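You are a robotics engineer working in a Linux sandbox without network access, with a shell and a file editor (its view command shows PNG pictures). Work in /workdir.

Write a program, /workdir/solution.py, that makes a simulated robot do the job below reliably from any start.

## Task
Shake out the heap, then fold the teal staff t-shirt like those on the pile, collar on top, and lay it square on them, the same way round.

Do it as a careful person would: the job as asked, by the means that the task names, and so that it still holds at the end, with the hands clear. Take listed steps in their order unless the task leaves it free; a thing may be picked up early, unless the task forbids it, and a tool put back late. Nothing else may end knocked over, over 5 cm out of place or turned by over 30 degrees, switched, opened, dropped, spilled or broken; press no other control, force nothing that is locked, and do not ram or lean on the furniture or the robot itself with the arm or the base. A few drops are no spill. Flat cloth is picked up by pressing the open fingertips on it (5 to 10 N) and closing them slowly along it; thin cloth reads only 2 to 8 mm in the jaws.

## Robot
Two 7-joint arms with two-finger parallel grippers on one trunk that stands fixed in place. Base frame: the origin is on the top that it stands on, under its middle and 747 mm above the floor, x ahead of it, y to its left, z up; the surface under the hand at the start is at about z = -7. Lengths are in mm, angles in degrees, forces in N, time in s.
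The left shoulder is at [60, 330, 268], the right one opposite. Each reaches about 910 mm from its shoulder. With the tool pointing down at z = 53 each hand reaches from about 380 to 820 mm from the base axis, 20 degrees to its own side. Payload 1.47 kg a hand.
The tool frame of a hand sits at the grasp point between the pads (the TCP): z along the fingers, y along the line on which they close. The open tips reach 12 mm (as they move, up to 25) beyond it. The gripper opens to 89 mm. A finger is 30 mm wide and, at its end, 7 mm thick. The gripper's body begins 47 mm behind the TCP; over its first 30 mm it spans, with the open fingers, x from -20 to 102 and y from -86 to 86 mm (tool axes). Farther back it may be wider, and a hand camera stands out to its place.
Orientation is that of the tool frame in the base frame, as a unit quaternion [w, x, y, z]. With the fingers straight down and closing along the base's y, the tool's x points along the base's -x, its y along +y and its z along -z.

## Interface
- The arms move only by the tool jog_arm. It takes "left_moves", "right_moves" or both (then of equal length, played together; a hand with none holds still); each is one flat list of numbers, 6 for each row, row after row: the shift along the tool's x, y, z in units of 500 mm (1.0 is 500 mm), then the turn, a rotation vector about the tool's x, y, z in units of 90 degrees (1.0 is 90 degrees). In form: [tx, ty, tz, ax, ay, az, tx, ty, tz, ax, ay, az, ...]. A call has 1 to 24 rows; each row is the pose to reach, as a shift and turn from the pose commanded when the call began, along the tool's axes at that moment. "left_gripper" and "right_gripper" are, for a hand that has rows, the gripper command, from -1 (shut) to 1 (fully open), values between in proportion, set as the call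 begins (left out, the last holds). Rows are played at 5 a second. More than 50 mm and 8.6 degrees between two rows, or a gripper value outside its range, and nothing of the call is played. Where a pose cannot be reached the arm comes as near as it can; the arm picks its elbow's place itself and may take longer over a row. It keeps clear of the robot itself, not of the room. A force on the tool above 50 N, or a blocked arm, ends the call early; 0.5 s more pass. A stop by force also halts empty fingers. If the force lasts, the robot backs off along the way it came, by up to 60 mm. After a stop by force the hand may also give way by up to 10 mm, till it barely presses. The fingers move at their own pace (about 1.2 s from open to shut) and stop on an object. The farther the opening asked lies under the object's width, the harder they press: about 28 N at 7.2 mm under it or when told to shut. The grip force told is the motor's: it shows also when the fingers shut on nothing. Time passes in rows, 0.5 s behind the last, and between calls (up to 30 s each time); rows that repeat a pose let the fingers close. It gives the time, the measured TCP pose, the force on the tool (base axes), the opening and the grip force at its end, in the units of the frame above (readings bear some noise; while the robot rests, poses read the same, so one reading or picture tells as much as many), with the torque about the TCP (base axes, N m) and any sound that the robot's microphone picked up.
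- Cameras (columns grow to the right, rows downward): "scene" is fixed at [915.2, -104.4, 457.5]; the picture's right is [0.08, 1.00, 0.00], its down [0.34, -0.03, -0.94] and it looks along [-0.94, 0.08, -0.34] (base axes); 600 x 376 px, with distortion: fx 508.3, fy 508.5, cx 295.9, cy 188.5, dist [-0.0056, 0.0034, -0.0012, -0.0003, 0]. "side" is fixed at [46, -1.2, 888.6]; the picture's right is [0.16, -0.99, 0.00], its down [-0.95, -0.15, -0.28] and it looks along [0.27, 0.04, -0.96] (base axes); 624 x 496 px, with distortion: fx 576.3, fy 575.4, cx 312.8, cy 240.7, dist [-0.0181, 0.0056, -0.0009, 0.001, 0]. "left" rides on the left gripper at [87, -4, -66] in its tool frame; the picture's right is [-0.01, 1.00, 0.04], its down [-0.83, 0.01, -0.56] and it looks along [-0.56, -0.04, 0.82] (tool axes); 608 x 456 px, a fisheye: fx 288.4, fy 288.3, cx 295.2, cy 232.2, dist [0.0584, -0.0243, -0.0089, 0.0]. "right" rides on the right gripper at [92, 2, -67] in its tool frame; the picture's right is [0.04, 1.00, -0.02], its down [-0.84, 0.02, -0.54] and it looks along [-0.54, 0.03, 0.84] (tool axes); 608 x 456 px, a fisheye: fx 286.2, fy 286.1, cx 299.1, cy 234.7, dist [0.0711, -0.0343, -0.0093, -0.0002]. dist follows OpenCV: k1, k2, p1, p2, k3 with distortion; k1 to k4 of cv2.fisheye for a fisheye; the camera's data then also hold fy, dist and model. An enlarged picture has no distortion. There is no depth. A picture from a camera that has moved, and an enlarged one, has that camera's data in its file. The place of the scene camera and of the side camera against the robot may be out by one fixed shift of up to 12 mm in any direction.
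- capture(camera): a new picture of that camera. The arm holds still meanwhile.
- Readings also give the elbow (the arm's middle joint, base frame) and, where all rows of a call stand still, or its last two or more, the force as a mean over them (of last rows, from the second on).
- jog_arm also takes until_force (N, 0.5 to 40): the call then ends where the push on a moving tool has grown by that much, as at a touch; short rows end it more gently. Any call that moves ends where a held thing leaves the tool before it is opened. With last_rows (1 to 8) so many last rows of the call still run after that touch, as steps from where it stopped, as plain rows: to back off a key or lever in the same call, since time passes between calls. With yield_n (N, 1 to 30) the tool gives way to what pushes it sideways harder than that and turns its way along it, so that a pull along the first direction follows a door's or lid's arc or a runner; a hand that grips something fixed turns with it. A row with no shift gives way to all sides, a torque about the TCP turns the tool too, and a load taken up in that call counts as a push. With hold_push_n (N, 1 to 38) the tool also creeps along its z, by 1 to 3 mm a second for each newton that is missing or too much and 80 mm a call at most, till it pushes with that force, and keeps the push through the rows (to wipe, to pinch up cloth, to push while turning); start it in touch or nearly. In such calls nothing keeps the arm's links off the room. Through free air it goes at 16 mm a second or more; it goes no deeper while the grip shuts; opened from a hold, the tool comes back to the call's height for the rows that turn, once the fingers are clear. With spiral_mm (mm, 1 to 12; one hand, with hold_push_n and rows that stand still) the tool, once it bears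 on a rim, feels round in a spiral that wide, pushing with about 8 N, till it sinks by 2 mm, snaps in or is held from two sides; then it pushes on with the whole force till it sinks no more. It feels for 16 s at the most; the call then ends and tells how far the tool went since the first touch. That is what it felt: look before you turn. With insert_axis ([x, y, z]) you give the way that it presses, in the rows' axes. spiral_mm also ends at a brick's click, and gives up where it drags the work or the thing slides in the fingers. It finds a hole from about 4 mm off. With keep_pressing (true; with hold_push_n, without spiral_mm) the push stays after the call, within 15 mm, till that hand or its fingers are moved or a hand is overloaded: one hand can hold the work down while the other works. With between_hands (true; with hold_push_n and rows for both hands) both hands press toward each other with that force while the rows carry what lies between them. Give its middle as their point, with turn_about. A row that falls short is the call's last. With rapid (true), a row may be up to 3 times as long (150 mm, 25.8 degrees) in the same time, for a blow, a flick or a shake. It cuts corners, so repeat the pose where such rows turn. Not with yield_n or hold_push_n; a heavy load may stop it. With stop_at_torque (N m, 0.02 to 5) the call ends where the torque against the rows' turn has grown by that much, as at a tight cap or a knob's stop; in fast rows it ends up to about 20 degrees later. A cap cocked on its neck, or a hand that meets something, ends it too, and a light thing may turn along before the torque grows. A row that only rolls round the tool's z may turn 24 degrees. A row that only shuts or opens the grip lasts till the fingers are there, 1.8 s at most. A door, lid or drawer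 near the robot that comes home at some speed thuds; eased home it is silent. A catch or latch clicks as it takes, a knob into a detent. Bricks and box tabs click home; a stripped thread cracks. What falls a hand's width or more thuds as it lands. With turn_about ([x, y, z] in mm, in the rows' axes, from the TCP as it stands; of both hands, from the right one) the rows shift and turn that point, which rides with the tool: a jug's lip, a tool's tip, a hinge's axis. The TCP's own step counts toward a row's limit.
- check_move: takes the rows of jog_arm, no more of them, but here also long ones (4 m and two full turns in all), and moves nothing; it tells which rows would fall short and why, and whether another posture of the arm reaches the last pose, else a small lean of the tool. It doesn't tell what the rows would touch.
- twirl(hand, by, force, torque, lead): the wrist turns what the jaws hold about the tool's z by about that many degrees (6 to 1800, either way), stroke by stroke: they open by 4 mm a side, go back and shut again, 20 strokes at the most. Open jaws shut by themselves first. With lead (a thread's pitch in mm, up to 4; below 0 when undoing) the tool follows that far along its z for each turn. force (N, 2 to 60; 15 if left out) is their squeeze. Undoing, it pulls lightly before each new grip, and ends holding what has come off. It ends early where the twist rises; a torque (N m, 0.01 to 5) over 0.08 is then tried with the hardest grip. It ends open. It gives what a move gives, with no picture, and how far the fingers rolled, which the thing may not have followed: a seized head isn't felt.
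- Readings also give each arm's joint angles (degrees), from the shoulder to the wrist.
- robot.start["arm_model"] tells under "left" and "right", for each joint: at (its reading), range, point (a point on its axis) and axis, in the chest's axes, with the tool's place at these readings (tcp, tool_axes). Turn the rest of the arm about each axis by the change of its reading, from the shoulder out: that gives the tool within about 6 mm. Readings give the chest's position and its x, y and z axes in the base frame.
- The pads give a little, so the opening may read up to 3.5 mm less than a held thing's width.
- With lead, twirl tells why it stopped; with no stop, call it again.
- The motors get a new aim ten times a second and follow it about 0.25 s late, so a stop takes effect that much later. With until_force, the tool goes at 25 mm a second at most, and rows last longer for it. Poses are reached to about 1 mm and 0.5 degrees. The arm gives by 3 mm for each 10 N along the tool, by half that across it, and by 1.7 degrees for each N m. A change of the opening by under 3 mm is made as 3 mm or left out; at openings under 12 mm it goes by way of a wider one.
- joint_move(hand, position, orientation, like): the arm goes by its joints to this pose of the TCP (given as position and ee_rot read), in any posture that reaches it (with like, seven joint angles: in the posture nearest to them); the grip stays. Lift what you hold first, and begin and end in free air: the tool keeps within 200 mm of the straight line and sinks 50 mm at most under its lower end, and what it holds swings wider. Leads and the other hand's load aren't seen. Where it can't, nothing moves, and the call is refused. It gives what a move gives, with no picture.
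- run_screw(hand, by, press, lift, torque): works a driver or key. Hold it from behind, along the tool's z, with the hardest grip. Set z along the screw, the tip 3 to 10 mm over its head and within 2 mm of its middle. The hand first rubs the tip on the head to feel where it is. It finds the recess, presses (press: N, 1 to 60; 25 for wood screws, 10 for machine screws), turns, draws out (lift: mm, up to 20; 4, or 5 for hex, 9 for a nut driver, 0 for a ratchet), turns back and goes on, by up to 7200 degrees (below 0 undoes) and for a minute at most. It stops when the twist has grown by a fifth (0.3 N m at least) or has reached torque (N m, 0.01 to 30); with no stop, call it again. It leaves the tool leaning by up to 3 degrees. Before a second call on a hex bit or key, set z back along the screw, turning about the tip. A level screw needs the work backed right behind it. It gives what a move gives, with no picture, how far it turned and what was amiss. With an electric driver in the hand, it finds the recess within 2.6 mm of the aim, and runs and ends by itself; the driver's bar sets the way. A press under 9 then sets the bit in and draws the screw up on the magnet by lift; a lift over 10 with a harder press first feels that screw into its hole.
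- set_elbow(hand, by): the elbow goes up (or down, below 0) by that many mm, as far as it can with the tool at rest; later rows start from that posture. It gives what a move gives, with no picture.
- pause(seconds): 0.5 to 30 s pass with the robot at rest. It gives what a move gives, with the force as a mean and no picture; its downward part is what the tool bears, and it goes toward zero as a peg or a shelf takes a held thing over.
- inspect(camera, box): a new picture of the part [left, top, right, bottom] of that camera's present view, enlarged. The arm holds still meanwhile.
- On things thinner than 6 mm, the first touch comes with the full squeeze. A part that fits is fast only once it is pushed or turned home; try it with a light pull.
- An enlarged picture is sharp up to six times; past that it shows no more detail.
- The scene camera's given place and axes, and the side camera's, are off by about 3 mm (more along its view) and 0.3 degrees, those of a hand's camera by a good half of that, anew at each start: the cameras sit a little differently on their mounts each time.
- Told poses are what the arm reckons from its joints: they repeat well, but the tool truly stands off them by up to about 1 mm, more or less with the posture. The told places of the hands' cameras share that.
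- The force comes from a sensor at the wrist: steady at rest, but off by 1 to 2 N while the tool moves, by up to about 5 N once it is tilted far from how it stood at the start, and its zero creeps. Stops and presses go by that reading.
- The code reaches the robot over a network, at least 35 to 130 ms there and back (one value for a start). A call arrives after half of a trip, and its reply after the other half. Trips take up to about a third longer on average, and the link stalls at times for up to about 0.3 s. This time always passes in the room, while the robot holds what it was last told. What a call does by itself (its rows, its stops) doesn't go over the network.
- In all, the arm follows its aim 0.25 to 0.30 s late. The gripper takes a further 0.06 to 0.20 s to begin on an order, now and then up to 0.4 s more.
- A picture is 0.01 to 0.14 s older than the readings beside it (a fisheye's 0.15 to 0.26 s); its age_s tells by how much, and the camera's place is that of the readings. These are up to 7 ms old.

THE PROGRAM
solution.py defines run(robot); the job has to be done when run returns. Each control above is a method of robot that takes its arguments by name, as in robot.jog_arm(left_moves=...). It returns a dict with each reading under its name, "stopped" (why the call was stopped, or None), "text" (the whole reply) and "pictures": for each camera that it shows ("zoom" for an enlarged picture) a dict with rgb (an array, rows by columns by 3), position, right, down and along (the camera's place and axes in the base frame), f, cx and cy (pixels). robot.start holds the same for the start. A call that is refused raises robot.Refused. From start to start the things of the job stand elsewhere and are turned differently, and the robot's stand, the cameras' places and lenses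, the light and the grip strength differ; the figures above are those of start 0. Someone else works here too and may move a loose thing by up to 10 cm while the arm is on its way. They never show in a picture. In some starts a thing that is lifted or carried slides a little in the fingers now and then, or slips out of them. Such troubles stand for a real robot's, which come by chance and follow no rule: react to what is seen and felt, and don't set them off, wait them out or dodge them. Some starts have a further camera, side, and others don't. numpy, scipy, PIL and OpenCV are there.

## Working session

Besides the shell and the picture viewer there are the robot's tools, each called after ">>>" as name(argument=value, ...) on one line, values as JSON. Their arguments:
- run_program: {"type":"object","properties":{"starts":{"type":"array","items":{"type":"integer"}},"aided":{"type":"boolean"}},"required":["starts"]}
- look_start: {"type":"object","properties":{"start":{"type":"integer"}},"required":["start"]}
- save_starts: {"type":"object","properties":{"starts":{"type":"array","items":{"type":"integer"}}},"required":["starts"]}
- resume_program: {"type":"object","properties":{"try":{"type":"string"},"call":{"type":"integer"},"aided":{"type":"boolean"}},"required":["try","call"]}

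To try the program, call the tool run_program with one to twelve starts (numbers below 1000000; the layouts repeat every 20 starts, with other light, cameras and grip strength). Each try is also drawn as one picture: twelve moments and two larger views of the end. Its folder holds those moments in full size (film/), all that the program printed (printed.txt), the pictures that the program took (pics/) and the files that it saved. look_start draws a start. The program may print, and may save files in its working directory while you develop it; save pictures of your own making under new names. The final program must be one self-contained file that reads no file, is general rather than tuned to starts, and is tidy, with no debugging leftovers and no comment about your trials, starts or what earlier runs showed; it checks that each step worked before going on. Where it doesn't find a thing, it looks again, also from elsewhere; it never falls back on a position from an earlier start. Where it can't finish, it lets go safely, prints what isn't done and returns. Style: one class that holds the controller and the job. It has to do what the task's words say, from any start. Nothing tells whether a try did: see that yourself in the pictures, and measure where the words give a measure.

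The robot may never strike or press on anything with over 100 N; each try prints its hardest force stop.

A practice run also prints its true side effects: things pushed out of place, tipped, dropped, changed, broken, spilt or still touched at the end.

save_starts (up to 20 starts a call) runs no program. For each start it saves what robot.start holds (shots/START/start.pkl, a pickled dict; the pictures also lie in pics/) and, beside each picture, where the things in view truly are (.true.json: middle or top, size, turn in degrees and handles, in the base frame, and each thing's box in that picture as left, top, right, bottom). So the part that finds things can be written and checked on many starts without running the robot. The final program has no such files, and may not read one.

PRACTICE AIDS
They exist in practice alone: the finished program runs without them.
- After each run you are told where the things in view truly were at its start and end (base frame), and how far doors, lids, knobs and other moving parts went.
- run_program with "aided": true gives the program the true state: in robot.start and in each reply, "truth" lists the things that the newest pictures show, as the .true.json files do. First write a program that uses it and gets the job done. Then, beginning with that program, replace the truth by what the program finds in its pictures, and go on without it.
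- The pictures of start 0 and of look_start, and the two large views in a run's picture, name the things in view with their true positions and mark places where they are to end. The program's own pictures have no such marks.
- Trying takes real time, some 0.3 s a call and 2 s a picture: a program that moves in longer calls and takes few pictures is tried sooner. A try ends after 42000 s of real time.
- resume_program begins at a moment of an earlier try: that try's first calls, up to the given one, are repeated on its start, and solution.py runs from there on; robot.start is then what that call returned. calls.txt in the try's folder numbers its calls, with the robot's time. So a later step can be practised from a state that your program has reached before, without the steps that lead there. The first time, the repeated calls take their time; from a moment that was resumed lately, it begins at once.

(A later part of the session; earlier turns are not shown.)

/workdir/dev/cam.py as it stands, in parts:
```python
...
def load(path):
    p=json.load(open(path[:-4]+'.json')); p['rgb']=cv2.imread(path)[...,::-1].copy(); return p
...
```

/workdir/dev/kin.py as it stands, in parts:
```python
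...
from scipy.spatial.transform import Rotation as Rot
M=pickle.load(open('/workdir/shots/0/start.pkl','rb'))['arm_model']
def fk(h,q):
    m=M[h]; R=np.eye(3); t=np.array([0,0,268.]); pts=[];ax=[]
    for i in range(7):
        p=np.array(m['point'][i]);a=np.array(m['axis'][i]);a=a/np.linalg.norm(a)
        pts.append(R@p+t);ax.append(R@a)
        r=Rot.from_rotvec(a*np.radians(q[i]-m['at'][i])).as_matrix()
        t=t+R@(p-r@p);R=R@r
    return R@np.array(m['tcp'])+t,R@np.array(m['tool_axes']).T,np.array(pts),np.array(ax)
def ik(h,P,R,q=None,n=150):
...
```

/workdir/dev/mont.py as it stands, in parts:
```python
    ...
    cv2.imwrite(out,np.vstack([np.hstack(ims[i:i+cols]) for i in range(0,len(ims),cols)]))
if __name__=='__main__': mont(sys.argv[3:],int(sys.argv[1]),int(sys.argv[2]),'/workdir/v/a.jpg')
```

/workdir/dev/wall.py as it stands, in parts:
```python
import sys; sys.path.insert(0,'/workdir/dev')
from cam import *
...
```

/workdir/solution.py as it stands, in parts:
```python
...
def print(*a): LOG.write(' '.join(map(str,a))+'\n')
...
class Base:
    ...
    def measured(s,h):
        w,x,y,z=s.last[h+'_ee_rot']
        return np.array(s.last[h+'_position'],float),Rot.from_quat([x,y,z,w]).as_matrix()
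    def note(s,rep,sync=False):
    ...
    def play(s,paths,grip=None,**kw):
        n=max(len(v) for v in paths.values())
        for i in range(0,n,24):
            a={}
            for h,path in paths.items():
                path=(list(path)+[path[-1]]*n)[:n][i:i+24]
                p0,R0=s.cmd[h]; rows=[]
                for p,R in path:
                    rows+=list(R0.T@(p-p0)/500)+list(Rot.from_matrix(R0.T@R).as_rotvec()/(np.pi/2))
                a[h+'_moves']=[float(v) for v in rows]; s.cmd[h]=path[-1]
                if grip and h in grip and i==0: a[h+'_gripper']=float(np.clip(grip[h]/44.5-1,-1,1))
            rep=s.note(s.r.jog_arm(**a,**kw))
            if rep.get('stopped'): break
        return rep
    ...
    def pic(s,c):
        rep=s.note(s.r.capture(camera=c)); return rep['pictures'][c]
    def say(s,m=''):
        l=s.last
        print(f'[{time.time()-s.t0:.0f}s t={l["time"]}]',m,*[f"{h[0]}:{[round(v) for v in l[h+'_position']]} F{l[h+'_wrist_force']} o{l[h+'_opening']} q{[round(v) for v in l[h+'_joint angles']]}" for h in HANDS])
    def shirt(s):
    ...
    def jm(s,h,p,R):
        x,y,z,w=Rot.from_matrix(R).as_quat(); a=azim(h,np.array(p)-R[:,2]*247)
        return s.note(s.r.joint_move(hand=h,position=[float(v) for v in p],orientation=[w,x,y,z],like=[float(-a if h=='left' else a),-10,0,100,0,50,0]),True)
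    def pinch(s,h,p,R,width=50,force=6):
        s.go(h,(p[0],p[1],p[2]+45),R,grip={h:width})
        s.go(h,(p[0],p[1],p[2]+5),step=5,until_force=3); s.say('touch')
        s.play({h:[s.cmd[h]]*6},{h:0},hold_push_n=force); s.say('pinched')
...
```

View /workdir/v/a.jpg

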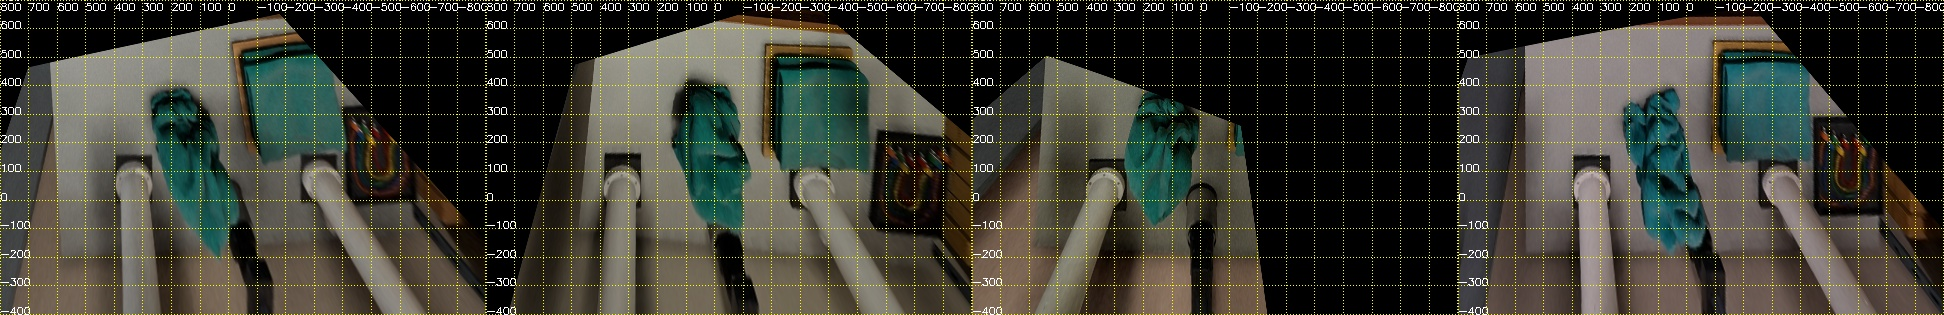

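```bash
cd /workdir
cat > dev/core.py <<'EOF'
"""Shake out a heaped t-shirt, fold it like those on the pile and lay it on them.

Lengths are in mm, angles in degrees.  Places are given in the bench frame: the base frame
turned square to the bench's edges, with z = 0 on the bench top.
"""
import cv2
import numpy as np
from scipy import ndimage
from scipy.spatial.transform import Rotation

HANDS = ("left", "right")
OUTWARD = {"left": 1.0, "right": -1.0}
OTHER = {"left": "right", "right": "left"}
OPEN = 89.0                         # widest opening of the jaws
TIP = 24.0                          # nearly shut fingertips reach this far beyond the TCP
WRIST = 247.0                       # from the TCP back to the wrist
CELL = 2.0                          # size of a cell of the maps of the bench
MAP_ORIGIN = np.array([0.0, -800.0])
MAP_SHAPE = (400, 800)


class Trouble(Exception):
    """A step could not be done."""


class ShirtFolder:
    """The controller of both arms, and the job."""

    def __init__(self, robot):
        self.robot = robot
        self.reading = robot.start
        self.bench = np.eye(3)      # the bench's axes in the base frame
        self.level = np.zeros(3)    # the bench frame's origin in the base frame
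        self.front = None           # x of the bench's far edge
        self.side = None            # y of the bench's left edge
        self.inner = None           # y at which the free part of the bench ends at the pile
        self.pile = None
        self.pose = {hand: self.measured(hand) for hand in HANDS}

    # ---------------------------------------------------------------- geometry

    @staticmethod
    def unit(vector):
        vector = np.asarray(vector, float)
        return vector / (np.linalg.norm(vector, axis=-1, keepdims=True) + 1e-9)

    @staticmethod
    def bearing(vector):
        return float(np.degrees(np.arctan2(vector[1], vector[0])))

    @staticmethod
    def direction(angle):
        return np.array([np.cos(np.radians(angle)), np.sin(np.radians(angle))])

    @staticmethod
    def wrap(angle, period=360.0):
        return (angle + period / 2) % period - period / 2

    @staticmethod
    def aim(heading, lean=0.0, toward=0.0):
        """Fingers down with the camera on the side `heading`, then leaning toward `toward`."""
        turn = Rotation.from_euler("ZYZ", [toward, -lean, heading - toward], degrees=True)
        return turn.as_matrix() @ np.diag([1.0, -1.0, -1.0])

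    def to_base(self, points):
        return np.asarray(points, float) @ self.bench.T + self.level

    def to_bench(self, points):
        return (np.asarray(points, float) - self.level) @ self.bench

    # -------------------------------------------------------------- kinematics

    def measured(self, hand):
        w, x, y, z = self.reading[hand + "_ee_rot"]
        axes = Rotation.from_quat([x, y, z, w]).as_matrix()
        return self.to_bench(self.reading[hand + "_position"]), self.bench.T @ axes

    def joints(self, hand):
        return np.array(self.reading[hand + "_joint angles"], float)

    def force(self, hand):
        return np.array(self.reading[hand + "_wrist_force"], float) @ self.bench

    def shoulder(self, hand):
        start = self.robot.start
        return self.to_bench(np.add(start["arm_model"][hand]["point"][0], start["chest position"]))

    def chain(self, hand, angles):
        """The tool's place and axes, and the joints' places and axes, at these joint angles."""
        model = self.robot.start["arm_model"][hand]
        points, axes = np.array(model["point"]), self.unit(model["axis"])
        turns = Rotation.from_rotvec(axes * np.radians(angles - model["at"])[:, None]).as_matrix()
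        turn, shift = self.bench.T, self.to_bench(self.robot.start["chest position"])
        for i, step in enumerate(turns):
            point = turn @ points[i] + shift
            turn = turn @ step
            shift = point - turn @ points[i]
            points[i], axes[i] = point, turn @ axes[i]
        return turn @ model["tcp"] + shift, turn @ np.transpose(model["tool_axes"]), points, axes

    def follow(self, hand, angles, pose):
        """Joint angles with which the arm follows to a near pose, its joints' places, its miss."""
        low, high = np.transpose(self.robot.start["arm_model"][hand]["range"])
        for _ in range(25):
            place, turn, points, axes = self.chain(hand, angles)
            twist = Rotation.from_matrix(pose[1] @ turn.T).as_rotvec()
            error = np.r_[(pose[0] - place) / 300, twist]
            if np.linalg.norm(error) < 0.004:
                break
            jacobian = np.vstack([np.cross(axes, place - points).T / 300, axes.T])
            step = jacobian.T @ np.linalg.solve(jacobian @ jacobian.T + 0.002 * np.eye(6), error)
            step *= min(1.0, 0.15 / np.abs(step).max())
            angles = np.clip(angles + np.degrees(step), low, high)
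        return angles, points, 300 * np.linalg.norm(error)

    def clearance(self, points, pose):
        """How far an arm stays inside the room above the bench."""
        place, turn = pose
        forearm = np.linspace(points[3], points[4], 4)
        hand = place + np.array([[0, 0, -WRIST], [95, 0, -80], [0, 60, -65], [0, -60, -65]]) @ turn.T
        centres = np.vstack([points[2], forearm, hand])
        radii = np.array([50, 95, 95, 75, 75, 50, 35, 30, 30])
        gaps = [(centres[:, 0] + 85).min(), place[2] - 10]
        if self.side is not None:
            beside = self.side + 55 - centres[:, 1] - radii
            gaps.append(np.maximum(beside, centres[:, 0] - radii - self.front + 100).min())
        return min(gaps)

    def rehearse(self, hand, path, angles=None):
        """Why the arm can't follow this path (None if it can), and its joint angles at the end."""
        angles = self.joints(hand) if angles is None else angles
        place, turn, points, _ = self.chain(hand, angles)
        least = min(0.0, self.clearance(points, (place, turn)) - 3)
        for pose in path:
            angles, points, miss = self.follow(hand, angles, pose)
            if miss > 4:
                return f"the {hand} hand can't reach {pose[0].round()}", angles
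            if self.clearance(points, pose) < least:
                return f"the {hand} arm has no room at {pose[0].round()}", angles
        return None, angles

    # ------------------------------------------------------------------ motion

    def note(self, reply):
        """Keep a call's readings; where the arm ended off its aim, go on from where it is."""
        self.reading = reply
        for hand in HANDS:
            place, turn = self.measured(hand)
            aimed_place, aimed_turn = self.pose[hand]
            if np.linalg.norm(place - aimed_place) > 2.5:
                aimed_place = place
            if Rotation.from_matrix(turn @ aimed_turn.T).magnitude() > np.radians(1.5):
                aimed_turn = turn
            self.pose[hand] = aimed_place, aimed_turn

    def play(self, paths, grip=None, **options):
        """Play equally long lists of poses; tell whether a touch that was asked for ended them."""
        for hand, path in paths.items():
            fault, _ = self.rehearse(hand, path)
            if fault:
                raise Trouble(fault)
        for first in range(0, max(map(len, paths.values())), 24):
            call = dict(options)
            for hand, path in paths.items():
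                place, turn = self.pose[hand]
                part = path[first:first + 24]
                rows = [np.r_[(p - place) @ turn / 500,
                              Rotation.from_matrix(turn.T @ t).as_rotvec(degrees=True) / 90]
                        for p, t in part]
                call[hand + "_moves"] = np.ravel(rows).tolist()
                if grip and hand in grip:
                    call[hand + "_gripper"] = float(2 * grip[hand] / OPEN - 1)
            reply = self.robot.jog_arm(**call)
            self.pose.update({hand: path[first:first + 24][-1] for hand, path in paths.items()})
            self.note(reply)
            if reply["stopped"]:
                if "until_force" in options and "asked" in reply["stopped"]:
                    return True
                raise Trouble(reply["stopped"])
        return False

    def route(self, goals, step=48.0, turn=8.0, start=None):
        """Poses, row by row, that take the hands through their lists of goals in step."""
        now = dict(start or self.pose)
        paths = {hand: [] for hand in goals}
        for leg in range(max(map(len, goals.values()))):
            legs, rows = {}, 1
            for hand, stops in goals.items():
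                place, axes = stops[min(leg, len(stops) - 1)]
                shift = np.zeros(3) if place is None else np.subtract(place, now[hand][0])
                twist = np.zeros(3)
                if axes is not None:
                    twist = Rotation.from_matrix(now[hand][1].T @ axes).as_rotvec(degrees=True)
                legs[hand] = shift, twist
                rows = max(rows, np.linalg.norm(shift) / step, np.linalg.norm(twist) / turn)
            shares = np.linspace(0, 1, int(np.ceil(rows)) + 1)[1:, None]
            for hand, (shift, twist) in legs.items():
                turns = now[hand][1] @ Rotation.from_rotvec(twist * shares, degrees=True).as_matrix()
                paths[hand] += list(zip(now[hand][0] + shift * shares, turns))
                now[hand] = paths[hand][-1]
        return paths

    def move(self, goals, step=48.0, **options):
        """Move hands to a (place, axes) or through a list of them; None keeps what is."""
        goals = {hand: goal if isinstance(goal, list) else [goal] for hand, goal in goals.items()}
        if step > 48:
            options["rapid"] = True
        return self.play(self.route(goals, step, max(8.0, step / 6)), **options)

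    def grip(self, openings):
        self.play({hand: [self.pose[hand]] for hand in openings}, openings)

    def swing_to(self, hand, place, turn):
        """Go to a pose by the joints, into the posture with the elbow upright."""
        reach = self.bearing(self.bench @ (place - turn[:, 2] * WRIST - self.shoulder(hand)))
        x, y, z, w = Rotation.from_matrix(self.bench @ turn).as_quat().tolist()
        reply = self.robot.joint_move(hand=hand, position=self.to_base(place).tolist(),
                                      orientation=[w, x, y, z],
                                      like=[-OUTWARD[hand] * reach, -15, 0, 85, 0, 90, 0])
        self.pose[hand] = np.array(place, float), turn
        self.note(reply)
        if reply["stopped"]:
            raise Trouble(reply["stopped"])

    def set_frame(self, bench, level):
        poses = {hand: (self.to_base(p), self.bench @ t) for hand, (p, t) in self.pose.items()}
        self.bench, self.level = bench, np.array([0.0, 0.0, level])
        self.pose = {hand: (self.to_bench(p), bench.T @ t) for hand, (p, t) in poses.items()}

    def holds(self, hand):
        return 0.6 < self.reading[hand + "_opening"] < 30

    # ------------------------------------------------------------------ vision

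    def capture(self, camera):
        return self.robot.capture(camera=camera)["pictures"][camera]

    def project(self, picture, points):
        """Pixels at which points show in a picture; far outside it if they are out of view."""
        offsets = self.to_base(points) - picture["position"]
        x, y, z = (offsets @ picture[axis] for axis in ("right", "down", "along"))
        radius = np.hypot(x, y) + 1e-9
        angle = np.arctan2(radius, z)
        if picture.get("model") == "fisheye":
            spread = angle * np.polyval(np.r_[picture["dist"][::-1], 1], angle ** 2)
        else:
            spread = np.tan(angle)
        scale = np.where(angle < 1.05, spread, 50) / radius
        return np.stack([picture["cx"] + picture["f"] * x * scale,
                         picture["cy"] + picture.get("fy", picture["f"]) * y * scale], -1)

    def sample(self, picture, points):
        pixels = self.project(picture, points).astype(np.float32)
        return cv2.remap(np.ascontiguousarray(picture["rgb"]), pixels, None, cv2.INTER_LINEAR)

    def plan_view(self, picture, height=0.0):
        """A picture as a map of the level plane at this height: rows along x, columns along y."""
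        cells = np.moveaxis(np.indices(MAP_SHAPE), 0, -1) * CELL + MAP_ORIGIN
        return self.sample(picture, np.dstack([cells, np.full(MAP_SHAPE, height)]))

    @staticmethod
    def at(image, points):
        """Values of a map at places on the bench."""
        cells = np.moveaxis((np.asarray(points) - MAP_ORIGIN) / CELL, -1, 0)
        return ndimage.map_coordinates(image.astype(np.float32), cells, order=1)

    @staticmethod
    def disc(radius):
        size = 2 * int(round(radius / CELL)) + 1
        return cv2.getStructuringElement(cv2.MORPH_ELLIPSE, (size, size))

    def teal(self, image):
        red, green, blue = cv2.split(cv2.GaussianBlur(image.astype(np.float32), (0, 0), 0.8))
        mask = ((green - red > 0.2 * (green + red) + 2) & (blue > red)).astype(np.uint8)
        mask = cv2.morphologyEx(mask, cv2.MORPH_OPEN, self.disc(4))
        return cv2.morphologyEx(mask, cv2.MORPH_CLOSE, self.disc(4))

    @staticmethod
    def blobs(mask, least=8000.0):
        """The patches of a mask that have at least this area, filled, the largest first."""
        labels, count = ndimage.label(mask)
        areas = np.bincount(labels.ravel(), minlength=count + 1)[1:] * CELL ** 2
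        return [ndimage.binary_fill_holes(labels == i + 1).astype(np.uint8)
                for i in np.argsort(-areas) if areas[i] >= least]

    @staticmethod
    def outline(mask, spacing=4.0):
        """Evenly spaced places round a patch, anticlockwise."""
        contours, _ = cv2.findContours(mask, cv2.RETR_EXTERNAL, cv2.CHAIN_APPROX_NONE)
        points = max(contours, key=len)[:, 0, ::-1] * CELL + MAP_ORIGIN
        points = ndimage.gaussian_filter1d(points, 1.5, axis=0, mode="wrap")
        points = np.vstack([points, points[0]])
        run = np.r_[0, np.cumsum(np.linalg.norm(np.diff(points, axis=0), axis=1))]
        even = np.arange(0, run[-1], spacing)
        return np.stack([np.interp(even, run, points[:, i]) for i in (0, 1)], -1)

    def bench_edges(self, picture):
        """The bench's turn, and the distances of its far and its left edge."""
        view = self.plan_view(picture)
        colour = np.log(cv2.GaussianBlur(view.astype(np.float32), (0, 0), 1.0) + 10)
        layers = cv2.split(colour)

        def edge(angle, distances, along):
            normal, line = self.direction(angle), self.direction(angle + 90)
            places = distances[:, None, None] * normal + along[:, None] * line
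            values = np.stack([self.at(layer, places) for layer in layers], -1)
            steps = np.linalg.norm(values[4:] - values[:-4], axis=-1)
            scores = np.percentile(np.minimum(steps, 0.5), 30, axis=1) + 0.2 * steps.mean(axis=1)
            return scores, distances[2:-2]

        def far_edge(angle):
            return edge(angle, np.arange(420.0, 720.0, 2), np.arange(40.0, 380.0, 8))

        def first_peak(scores, distances):
            first = int(np.argmax(scores > min(0.22, 0.6 * scores.max())))
            return distances[first + np.argmax(scores[first:first + 6])]

        angle = max(np.arange(-12, 12.1, 0.4), key=lambda a: far_edge(a)[0].max())
        scores, distances = far_edge(angle)
        if scores.max() < 0.08:
            raise Trouble("the bench's edge doesn't show")
        front = first_peak(scores, distances)
        side = first_peak(*edge(angle + 90, np.arange(250.0, 760.0, 2), np.arange(15.0, 200.0, 5) - front))
        return angle, front, side

    def rectangle(self, mask):
        """Middle, bearing of the long sides, length and width of a roughly oblong patch."""
        points = self.outline(mask)
        _, size, angle = cv2.minAreaRect(points.astype(np.float32))
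        angle = self.wrap(angle + (90 if size[0] < size[1] else 0), 180)
        for _ in range(3):
            axes = np.array([self.direction(angle), self.direction(angle + 90)])
            along, across = axes @ points.T
            mid = (along.max() + along.min()) / 2, np.median(across)
            flank = np.abs(along - mid[0]) < 0.36 * np.ptp(along)
            sides = [flank & (across < across.mean()), flank & (across > across.mean())]
            slope = np.mean([np.polyfit(along[side], across[side], 1)[0] for side in sides])
            angle += np.degrees(np.arctan(slope))
        low, high = (np.median(across[side]) for side in sides)
        near, far = np.percentile(along, [1, 99])
        middle = np.array([near + far, low + high]) / 2 @ axes
        return {"middle": middle, "angle": angle, "length": far - near, "width": high - low,
                "fill": mask.sum() * CELL ** 2 / (np.ptp(along) * np.ptp(across))}
EOF
cat > dev/hooks.py <<'EOF'


import time, pickle, traceback
LOG = open('log.txt', 'w', buffering=1)
def log(*a): LOG.write(' '.join(map(str, a)) + '\n')
np.set_printoptions(precision=0, suppress=True, linewidth=200)
class Counted:
    def __init__(s, r): s.r = r; s.n = 0; s.start = r.start; s.Refused = r.Refused; s.truth = r.start.get('truth')
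    def __getattr__(s, k):
        f = getattr(s.r, k)
        def g(**kw):
            s.n += 1; rep = f(**kw)
            if rep.get('truth'): s.truth = rep['truth']
            if rep.get('stopped') and 'asked' not in rep['stopped']: log('  STOP', rep['stopped'])
            return rep
        return g
class Dev(ShirtFolder):
    def __init__(s, robot):
        s.t0 = time.time(); s.np = 0; super().__init__(Counted(robot))
    def say(s, m=''):
        l = s.reading
        log(f'[#{s.robot.n} {time.time()-s.t0:.0f}s t={l["time"]:.0f}]', m, *[f"{h[0].upper()}{s.measured(h)[0].round().astype(int).tolist()} F{s.force(h).round(1).tolist()} o{l[h+'_opening']}".replace(', ', ',') for h in HANDS])
    def capture(s, c):
        p = super().capture(c); s.keep(p, c); return p
    def state(s): return {k: v for k, v in s.__dict__.items() if k not in ('robot', 'reading', 't0', 'np')}
    def keep(s, p, c):
        q = dict(p); q['rgb'] = cv2.imencode('.jpg', p['rgb'], [cv2.IMWRITE_JPEG_QUALITY, 97, cv2.IMWRITE_JPEG_SAMPLING_FACTOR, cv2.IMWRITE_JPEG_SAMPLING_FACTOR_444])[1]
        pickle.dump(dict(pic=q, state=s.state(), K=s.kp(False)), open(f'p{s.robot.n:03d}_{c}.pkl', 'wb'))
    def kp(s, show=True):
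        t = s.robot.truth
        for T in (t['things'] if isinstance(t, dict) else t or []):
            if 'staff' in T['name']:
                K = s.to_bench(T['own_corners'] + [T['neck']])
                if show: log('   HHSSN', str(K.round().astype(int).tolist()).replace(', ', ','), T['lies_open'], round(T['top_z'] - s.level[2]))
                return K
EOF
cat > dev/mock.py <<'EOF'
"""kinematic dry run with a flat synthetic picture: python dev/mock.py [starts]"""
import sys,os,pickle,json,glob,runpy,numpy as np,cv2
sys.path.insert(0,'/workdir/dev')
import kin
from scipy.spatial.transform import Rotation as Rot
TAB={0:(3,612,378),1:(-4,612,560),2:(3,600,600),3:(-5,608,465),4:(-2,602,570),5:(0,600,595),6:(-3,590,565),7:(-2,595,570),8:(4,562,605),9:(0,590,410),10:(-3,600,535),11:(-2,600,600),12:(3,595,590),13:(-2,580,625),14:(-4,615,560),15:(2,595,595),16:(0,595,590),17:(-3,595,585),18:(0,590,575),19:(0,610,455)}
class Refused(Exception): pass
class Mock:
    Refused=Refused; mock=True
    def __init__(s,n):
        s.n=n; s.start=pickle.load(open(f'/workdir/shots/{n}/start.pkl','rb')); s.t=0
        s.q={h:np.array(s.start[h+'_joint angles']) for h in('left','right')}; s.o={'left':89,'right':89}
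        s.c={h:kin.fk(h,s.q[h])[:2] for h in s.q}; s.c={h:(p,Rot.from_matrix(R).as_matrix()) for h,(p,R) in s.c.items()}
        th=[t for f in glob.glob(f'/workdir/shots/{n}/pics/*.true.json') for t in json.load(open(f))['things']]
        s.sh=[t for t in th if 'staff' in t['name']][0]; s.pile=max([t for t in th if 'folded' in t['name']],key=lambda t:t['top_z']); s.z=s.pile['top_z']-47
        s.start['truth']=[s.sh]; s.gap=(999,0); s.j3=0; s.k=0
    def rep(s,st=None):
        r=dict(time=s.t,stopped=st,text='',truth=[s.sh])
        for h in s.q:
            p,R=s.c[h]; x,y,z,w=Rot.from_matrix(R).as_quat()
            r.update({h+'_position':list(p),h+'_ee_rot':[w,x,y,z],h+'_joint angles':list(s.q[h]),h+'_wrist_force':[0,0,0],h+'_opening':s.o[h]})
        return r
    def balls(s,h):
        p,R,P,_=kin.fk(h,s.q[h])
        c=np.vstack([np.linspace(P[0]-[0,0,230],P[0],4),np.linspace(P[0],P[2],4),np.linspace(P[3],P[4],5),p+np.array([[0,0,-247],[0,0,-180],[0,0,-110],[95,0,-80],[0,55,-65],[0,-55,-65],[0,0,0]])@R.T])
        return c,np.array([60]*4+[75]*4+[65]*5+[50,45,60,35,30,30,20])
    def check(s):
        (a,ra),(b,rb)=s.balls('left'),s.balls('right')
        g=(np.linalg.norm(a[:,None]-b,axis=2)-ra[:,None]-rb).min()
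        for c,r in((a,ra),(b,rb)):
            g=min(g,(np.linalg.norm(c[-8:,None]-c[:6],axis=2)-r[-8:,None]-r[:6]).min(),(np.hypot(c[:,0],c[:,1])-r-20).min())
        s.gap=min(s.gap,(round(g),s.k)); s.j3=max(s.j3,*[abs(q[2]) for q in s.q.values()])
    def jog_arm(s,**k):
        s.k+=1; st=None; rows={h:np.reshape(k[h+'_moves'],(-1,6)) for h in s.q if h+'_moves' in k}; c0=dict(s.c); m=3 if k.get('rapid') else 1
        n={len(v) for v in rows.values()}; assert len(n)==1 and max(n)<=24
        for h in rows:
            if h+'_gripper' in k: assert abs(k[h+'_gripper'])<=1; s.o[h]=max(3,round((k[h+'_gripper']+1)*44.5))
        for i in range(max(n)):
            for h,v in rows.items():
                p=c0[h][0]+c0[h][1]@v[i,:3]*500; R=c0[h][1]@Rot.from_rotvec(v[i,3:]*np.pi/2).as_matrix()
                assert np.linalg.norm(p-s.c[h][0])<=50*m and Rot.from_matrix(R@s.c[h][1].T).magnitude()<=np.radians(8.6*m),'row too long'
                if 'until_force' in k and p[2]<s.z+24: p[2]=s.z+24; st='asked'
                s.c[h]=(p,R); s.q[h],e=kin.ik(h,p,R,s.q[h],30)
            s.check(); s.t+=.2
            if st: break
        s.t+=.6
        if os.environ.get('Q'): print(s.k,s.gap,*[(s.c[h][0].round().astype(int).tolist(),s.q[h].round().astype(int).tolist()) for h in s.q])
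        return s.rep(st)
    def joint_move(s,hand,position,orientation,like):
        s.k+=1; w,x,y,z=orientation; s.c[hand]=(np.array(position),Rot.from_quat([x,y,z,w]).as_matrix()); s.q[hand],e=kin.ik(hand,*s.c[hand],like); assert e<2,('joint_move',position); s.t+=2.5; return s.rep()
    def pause(s,seconds): s.k+=1; s.t+=seconds+.5; return s.rep()
    def inspect(s,camera,box): r=s.capture(camera); r['pictures']['zoom']=r['pictures'][camera]; return r
    def capture(s,camera):
        s.k+=1; p=dict(s.start['pictures'][camera])
        if camera in s.c:
            t,R=s.c[camera]; p.update(position=t+R@[88,0,-66],right=R@[0,1,0],down=R@[-.83,0,-.558],along=R@[-.558,0,.83],dist=np.zeros(4))
            v,u=np.indices((456,608)); u=(u-p['cx'])/p['f']; v=(v-p['cy'])/p['fy']; a=np.hypot(u,v)+1e-9
            d=(u*np.sin(a)/a)[...,None]*p['right']+(v*np.sin(a)/a)[...,None]*p['down']+np.cos(a)[...,None]*p['along']
            def hit(z): return (p['position']+d*((z-p['position'][2])/np.minimum(d[...,2:],-1e-3)))[...,:2]
            im=np.zeros((456,608,3),np.uint8)+np.uint8([90,80,70]); P=hit(s.z); an,f,l=TAB[s.n]; c,si=np.cos(np.radians(an)),np.sin(np.radians(an))
            im[(P@[c,si]<f)&(P@[-si,c]<l)]=170; im[np.linalg.norm(P-s.sh['centre'][:2],axis=2)<110]=(10,100,90)
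            cs=cv2.minAreaRect(np.float32(s.pile['corners'])[:,:2].copy()); an=np.radians((cs[2]+45)%90-45); P=hit(s.z+45)-s.pile['centre'][:2]
            im[(abs(P@[np.cos(an),np.sin(an)])<175)&(abs(P@[-np.sin(an),np.cos(an)])<140)]=(10,100,90); p['rgb']=im
        r=s.rep(); r['pictures']={camera:p}; return r
if __name__=='__main__':
    os.makedirs('/tmp/mock',exist_ok=True); os.chdir('/tmp/mock')
    for n in map(int,sys.argv[1:] or range(20)):
        m=Mock(n); runpy.run_path('/workdir/solution.py')['run'](m); print(n,'t',round(m.t),'gap',m.gap,'j3',round(m.j3),'|',open('log.txt').read().strip().split('\n')[-1][:130])
EOF
cat > dev/job1.py <<'EOF'

    # ------------------------------------------------------------------ survey

    def lookout(self, hand):
        """The pose from which the left hand overlooks the free bench, and the right the pile."""
        if self.pile is None:
            y = 270.0 * OUTWARD[hand]
        elif hand == "left":
            y = (self.side + self.inner) / 2
        else:
            y = self.pile["middle"][1]
        return np.array([450.0, y, 490.0]), self.aim(0, 6)

    def find_pile(self, picture, height):
        """The oblong of the folded shirts, if its top is at this height."""
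        for mask in self.blobs(cv2.morphologyEx(self.teal(self.plan_view(picture, height)),
                                                cv2.MORPH_OPEN, self.disc(8)), 40000):
            pile = self.rectangle(mask)
            if pile["fill"] > 0.83:
                return dict(pile, height=height)
        raise Trouble("the pile doesn't show")

    def corners(self, oblong, margin=0.0):
        axes = np.array([self.direction(oblong["angle"]), self.direction(oblong["angle"] + 90)])
        half = np.array([oblong["length"], oblong["width"]]) / 2 + margin
        return oblong["middle"] + np.array([[1, 1], [-1, 1], [-1, -1], [1, -1]]) * half @ axes

    def survey(self):
        """Find the bench's edges and height, and the pile."""
        for hand in HANDS:
            self.swing_to(hand, self.lookout(hand)[0] + [30, 0, 0], self.aim(0, 14))
        picture = self.capture("left")
        angle, front, side = self.bench_edges(picture)
        self.set_frame(Rotation.from_euler("z", angle, degrees=True).as_matrix(), 0.0)
        self.front, self.side = front, side
        spot = [front - 70, min(side - 150, 330)]
        self.move({"left": (spot + [55], self.aim(0))}, grip={"left": 20})
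        if not self.move({"left": (spot + [10.5], None)}, step=3, until_force=3):
            raise Trouble("the bench top wasn't felt")
        self.set_frame(self.bench, self.measured("left")[0][2] - TIP)
        _, self.front, self.side = self.bench_edges(picture)
        self.pile = self.find_pile(self.capture("right"), 45.0)
        self.inner = self.corners(self.pile, 20)[:, 1].max()
        self.move({hand: self.lookout(hand) for hand in HANDS}, grip={"left": OPEN})

    def find_shirt(self, picture, height=5.0):
        """The patch that the shirt covers on the bench."""
        mask = self.teal(self.plan_view(picture, height))
        eye = self.to_bench(picture["position"])
        foot = self.corners(self.pile, 14)
        top = eye[:2] + (foot - eye[:2]) * (eye[2] - height) / (eye[2] - self.pile["height"])
        cells = ((np.vstack([foot, top]) - MAP_ORIGIN) / CELL)[:, ::-1].round().astype(np.int32)
        cv2.fillConvexPoly(mask, cv2.convexHull(cells), 0)
        found = self.blobs(mask, 3000)
        if not found:
            raise Trouble("the shirt doesn't show")
        return found[0]

    # ---------------------------------------------------------------- handling

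    def pinch(self, spots, width=56.0, above=130.0, hover=30.0, push=6.0):
        """Press the open fingertips on the cloth at (place, heading) and shut them."""
        self.move({hand: [(np.r_[place, TIP + above], self.aim(heading)), (np.r_[place, TIP + hover], None)]
                   for hand, (place, heading) in spots.items()}, step=80, grip=dict.fromkeys(spots, width))
        self.say('over')
        self.play({hand: [self.pose[hand]] * 10 for hand in spots}, hold_push_n=push)
        self.say('pressed')
        self.play({hand: [self.pose[hand]] * 2 for hand in spots}, dict.fromkeys(spots, 0), hold_push_n=push)
        self.say('pinched')
        return all(self.holds(hand) for hand in spots)

    def heading_for(self, hand, place, along):
        """The camera's side for a grip whose ridge runs along this bearing."""
        reach = self.bearing(place - self.shoulder(hand)[:2]) - 30 * OUTWARD[hand]
        return reach + self.wrap(along - reach, 180)

    def hang(self, hand):
        """Lift the shirt by one hand, shake it, and lay its lower end out toward the other."""
        other, out = OTHER[hand], OUTWARD[hand]
        if hand == "left":
            spot = np.array([420.0, self.inner + 110])
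            watch = np.array([470.0, spot[1] - 330, 260]), self.aim(-90, 35, 90)
        else:
            spot = np.array([400.0, min(self.inner + 270, 190)])
            watch = np.array([560.0, min(spot[1] + 250, self.side - 150), 200]), self.aim(55, 22, -125)
        reach = self.bearing(spot - self.shoulder(hand)[:2])
        span = np.linalg.norm(spot - self.shoulder(hand)[:2]) - WRIST
        top = np.r_[spot, min(920, 340 + np.sqrt(635 ** 2 - span ** 2))]
        turn = self.aim(reach, 90, reach)
        rise = np.r_[(self.pose[hand][0][:2] + spot) / 2, 380]
        self.move({hand: [(rise, self.aim(reach, 10, reach)), (top, turn)],
                   other: [(np.r_[watch[0][:2], 420], self.aim(0)), watch]}, step=70)
        self.say('high')
        self.hanging_length(hand)
        wrist = top - turn[:, 2] * WRIST - turn[:, 0] * 76
        flicks = [self.aim(reach, 90 - drop, reach) for drop in [24, 48, 24, 0] * 2 + [24, 0] * 2]
        self.play({hand: [(wrist + t[:, 2] * WRIST + t[:, 0] * 76, t) for t in flicks]}, rapid=True)
        self.say('shaken')
        length = self.hanging_length(hand)
        self.say(f'length {length}')
        laid = 230
        first = np.r_[spot, min(top[2], length + 30)]
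        last = np.r_[spot + [20, out * 320], max(length - laid, 120)]
        def turn_at(p):
            toward = self.bearing(p - self.shoulder(hand))
            return self.aim(toward, np.interp(p[2], [420, 860], [0, 90]), toward)
        view = np.r_[450, min(spot[1] - out * 90, self.side - 110), 380], self.aim(0, 6)
        self.move({hand: [(first, turn_at(first)), (last, turn_at(last))], other: [(None, None), view]})
        self.say('trailed')

    def hanging_length(self, hand):
        picture = self.capture(OTHER[hand])
        top = self.pose[hand][0]
        across = self.direction(self.bearing(top - self.to_bench(picture["position"])) + 90)
        heights, offsets = np.meshgrid(np.arange(0, top[2], CELL), np.arange(-200, 200, CELL), indexing="ij")
        mask = self.teal(self.sample(picture, np.dstack([top[:2] + offsets[..., None] * across, heights])))
        box = [np.r_[c, z] for c in self.corners(self.pile, 15) for z in (0, self.pile["height"] + 5)]
        eye = self.to_bench(picture["position"])
        normal = np.r_[across[1], -across[0], 0]
        hits = [eye + (c - eye) * ((top - eye) @ normal) / ((c - eye) @ normal) for c in box if (c - eye) @ normal > 20]
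        if len(hits) > 2:
            cells = np.array([[((h[:2] - top[:2]) @ across + 200) / CELL, h[2] / CELL] for h in hits])
            cv2.fillConvexPoly(mask, cv2.convexHull(cells.round().astype(np.int32)), 0)
        found = self.blobs(mask, 2000)
        if not found:
            return 750.0
        return top[2] - np.nonzero(found[0])[0].min() * CELL

    def tip_spot(self, mask, tip, inset=24.0):
        """A place just inside a tip of the outline, and the bearing into the cloth."""
        cells = np.argwhere(mask) * CELL + MAP_ORIGIN
        inward = self.unit(cells[np.linalg.norm(cells - tip, axis=1) < 60].mean(axis=0) - tip)
        return tip + inward * inset, self.bearing(inward)

    def take_heap(self):
        mask = self.find_shirt(self.capture("left"), 25)
        points = self.outline(mask)
        cover = self.at(cv2.blur(mask.astype(np.float32), (45, 45)), points)
        radius = np.linalg.norm(points - self.shoulder("left")[:2], axis=1)
        usable = (radius > 250) & (radius < 660) & (points[:, 0] > 170) & (points[:, 1] > self.inner + 15)
        place, inward = self.tip_spot(mask, points[np.argmin(np.where(usable, cover, 9))])
        return self.pinch({"left": (place, self.heading_for("left", place, inward))}, above=170)

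    def take_trail(self, hand):
        mask = self.find_shirt(self.capture(hand), 10)
        points = self.outline(mask)
        place, inward = self.tip_spot(mask, points[np.argmax(points[:, 1] * OUTWARD[hand])])
        return self.pinch({hand: (place, self.heading_for(hand, place, inward))})

    def pair(self, x, y, z, span, lean=None):
        """Poses of both hands that hold the shirt between them, across the bench."""
        lean = np.interp(z, [380, 720], [0, 62]) if lean is None else lean
        return {hand: (np.array([x, y + OUTWARD[hand] * span / 2, z]),
                       self.aim(-90 * OUTWARD[hand], lean, 20 if hand == "right" else 10)) for hand in HANDS}

    def carry(self, *stops, **options):
        return self.move({hand: [stop[hand] for stop in stops] for hand in HANDS}, **options)

    def span(self):
        return np.linalg.norm(self.pose["left"][0] - self.pose["right"][0])

    def let_go(self, hands=HANDS):
        self.grip(dict.fromkeys(hands, 60))
        self.move({hand: [(self.pose[hand][0] + [0, 0, 70], None), self.lookout(hand)] for hand in hands},
                  step=80, grip=dict.fromkeys(hands, OPEN))
EOF
cat > dev/e5.py <<'EOF'
    def spread(s, z, least, most):
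        y = min((s.side + s.inner) / 2, s.side - 50 - most / 2); x = 520
        low = {h: (np.r_[s.pose[h][0][:2], max(s.pose[h][0][2], 150)], None) for h in HANDS}
        s.carry(low, s.pair(460, y, 400, min(least, 450)), s.pair(x, y, z, least), step=70); s.say('two')
        s.carry(s.pair(x, y, z, most), step=5, until_force=3); s.say('stretched')
        span = s.span() - 10
        lean = np.interp(z, [380, 720], [0, 62])
        seq = [s.pair(x + dx, y, z + dz, span, lean) for dx, dz in [(50, -100), (0, 0)] * 3 + [(0, 0)]]
        s.play({h: [q[h] for q in seq] for h in HANDS}, rapid=True); s.say('shaken')
        s.capture('scene'); s.capture('left'); s.kp()
        return y, span
    def show(s, y, span, z):
        x = s.front - 60
        s.carry(s.pair(x, y, z, span), s.pair(x - 240, y, z - 260, span - 20), s.pair(255, (s.side + s.inner) / 2 - 10, 110, min(span, s.side - s.inner - 140)))
        s.say('laid'); s.let_go(); s.reset(); s.capture('right'); s.capture('left'); return s.kp()
    def reset(s):
        for h in HANDS:
            if abs(s.joints(h)[2]) > 20: s.swing_to(h, *s.lookout(h)); s.say('reset ' + h)
    def job(s):
        mock = hasattr(s.robot.r, 'mock') and s.robot.r.mock is True
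        s.survey(); log(s.front, s.side, s.inner, s.level, s.pile); s.say('surveyed')
        s.take_heap(); s.hang('left'); s.take_trail('right'); s.kp()
        s.grip({'left': OPEN}); s.hang('right'); s.take_trail('left'); s.kp()
        y, span = s.spread(620, 520, 680); K = s.show(y, span, 560)
        if mock: K = np.array([[0, 0, 0], [0, 0, 0], [270, s.side - 90, 0], [500, s.inner + 100, 0], [400, 100, 0.]])
        c = K[:, :2].mean(0); A = sorted(K[2:4, :2], key=lambda p: -p[1])
        s.pinch({h: (p + s.unit(c - p) * 22, s.heading_for(h, p, s.bearing(c - p))) for h, p in zip(HANDS, A)})
        y, span = s.spread(620, 580, 700); K = s.show(y, span, 560)
        if mock: K = np.array([[520, s.side - 130, 0], [520, s.inner + 40, 0.]])
        A = sorted(K[:2, :2], key=lambda p: -p[1]); u = s.unit(A[0] - A[1]); n = np.array([-u[1], u[0]])
        s.pinch({h: (p - u * OUTWARD[h] * 22 + n * 20, s.bearing(-u * OUTWARD[h])) for h, p in zip(HANDS, A)})
        y, span = s.spread(720, 380, 500)
        f = s.front
        s.carry(s.pair(f + 30, y, 700, span), s.pair(f - 130, y, 560, span, 30), s.pair(f - 320, y, 360, span, -10)); s.say('half laid')
        s.capture('scene'); s.capture('right'); s.capture('left'); K = s.kp()
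        xn = f - 10 if mock else K[4, 0]
        s.carry(s.pair(f - 320, y, 300, span, -10), s.pair(f - 200, y, 220, span), s.pair(xn - 25, y, 50, span, 25), step=35); s.say('folded')
        s.let_go(); s.reset(); s.capture('scene'); s.capture('right'); s.capture('left'); s.kp(); s.say('end')
def run(robot):
    s = Dev(robot)
    try: s.job()
    except Exception as e: log(traceback.format_exc()[-500:]); s.say(repr(e))
EOF
cat dev/core.py dev/job1.py dev/hooks.py dev/e5.py > solution.py; time python3 dev/mock.py 0 2 3 7 8 9 13 16
```

```text
0 t 26 gap (138, 12) j3 26 | [#15 1s t=26] Trouble('the left arm has no room at [429.  64. 800.]') L[420,-84,907] F[0.0,0.0,0.0] o3 R[470,-414,260] F[0.0,0.0,0
2 t 20 gap (87, 9) j3 23 | [#11 1s t=20] Trouble('the left arm has no room at [399. 138. 560.]') L[357,223,54] F[0.0,0.0,0.0] o3 R[450,-206,490] F[0.0,0.0,0.
3 t 26 gap (170, 12) j3 21 | [#15 1s t=26] Trouble('the left arm has no room at [429. 152. 812.]') L[420,5,919] F[0.0,0.0,0.0] o3 R[470,-325,260] F[0.0,0.0,0.0
7 t 13 gap (228, 7) j3 8 | [#8 0s t=13] Trouble('the left arm has no room at [366. 224. 312.]') L[450,273,490] F[0.0,0.0,0.0] o89 R[450,-184,490] F[0.0,0.0,0
8 t 25 gap (79, 9) j3 20 | [#15 1s t=25] Trouble('the left arm has no room at [431. 255. 796.]') L[420,83,920] F[0.0,0.0,0.0] o3 R[470,-247,260] F[0.0,0.0,0.
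9 t 25 gap (143, 9) j3 33 | [#15 1s t=25] Trouble('the left arm has no room at [440. 177. 641.]') L[420,-143,871] F[0.0,0.0,0.0] o3 R[470,-473,260] F[0.0,0.0,
13 t 19 gap (118, 9) j3 12 | [#11 0s t=19] Trouble('the left arm has no room at [378. 116. 440.]') L[325,147,54] F[0.0,0.0,0.0] o3 R[450,-189,490] F[0.0,0.0,0.
16 t 19 gap (162, 9) j3 15 | [#11 1s t=19] Trouble('the left arm has no room at [395. 108. 500.]') L[356,97,54] F[0.0,0.0,0.0] o3 R[450,-220,490] F[0.0,0.0,0.0
real	0m5.566s
user	0m4.925s
sys	0m0.644s
```

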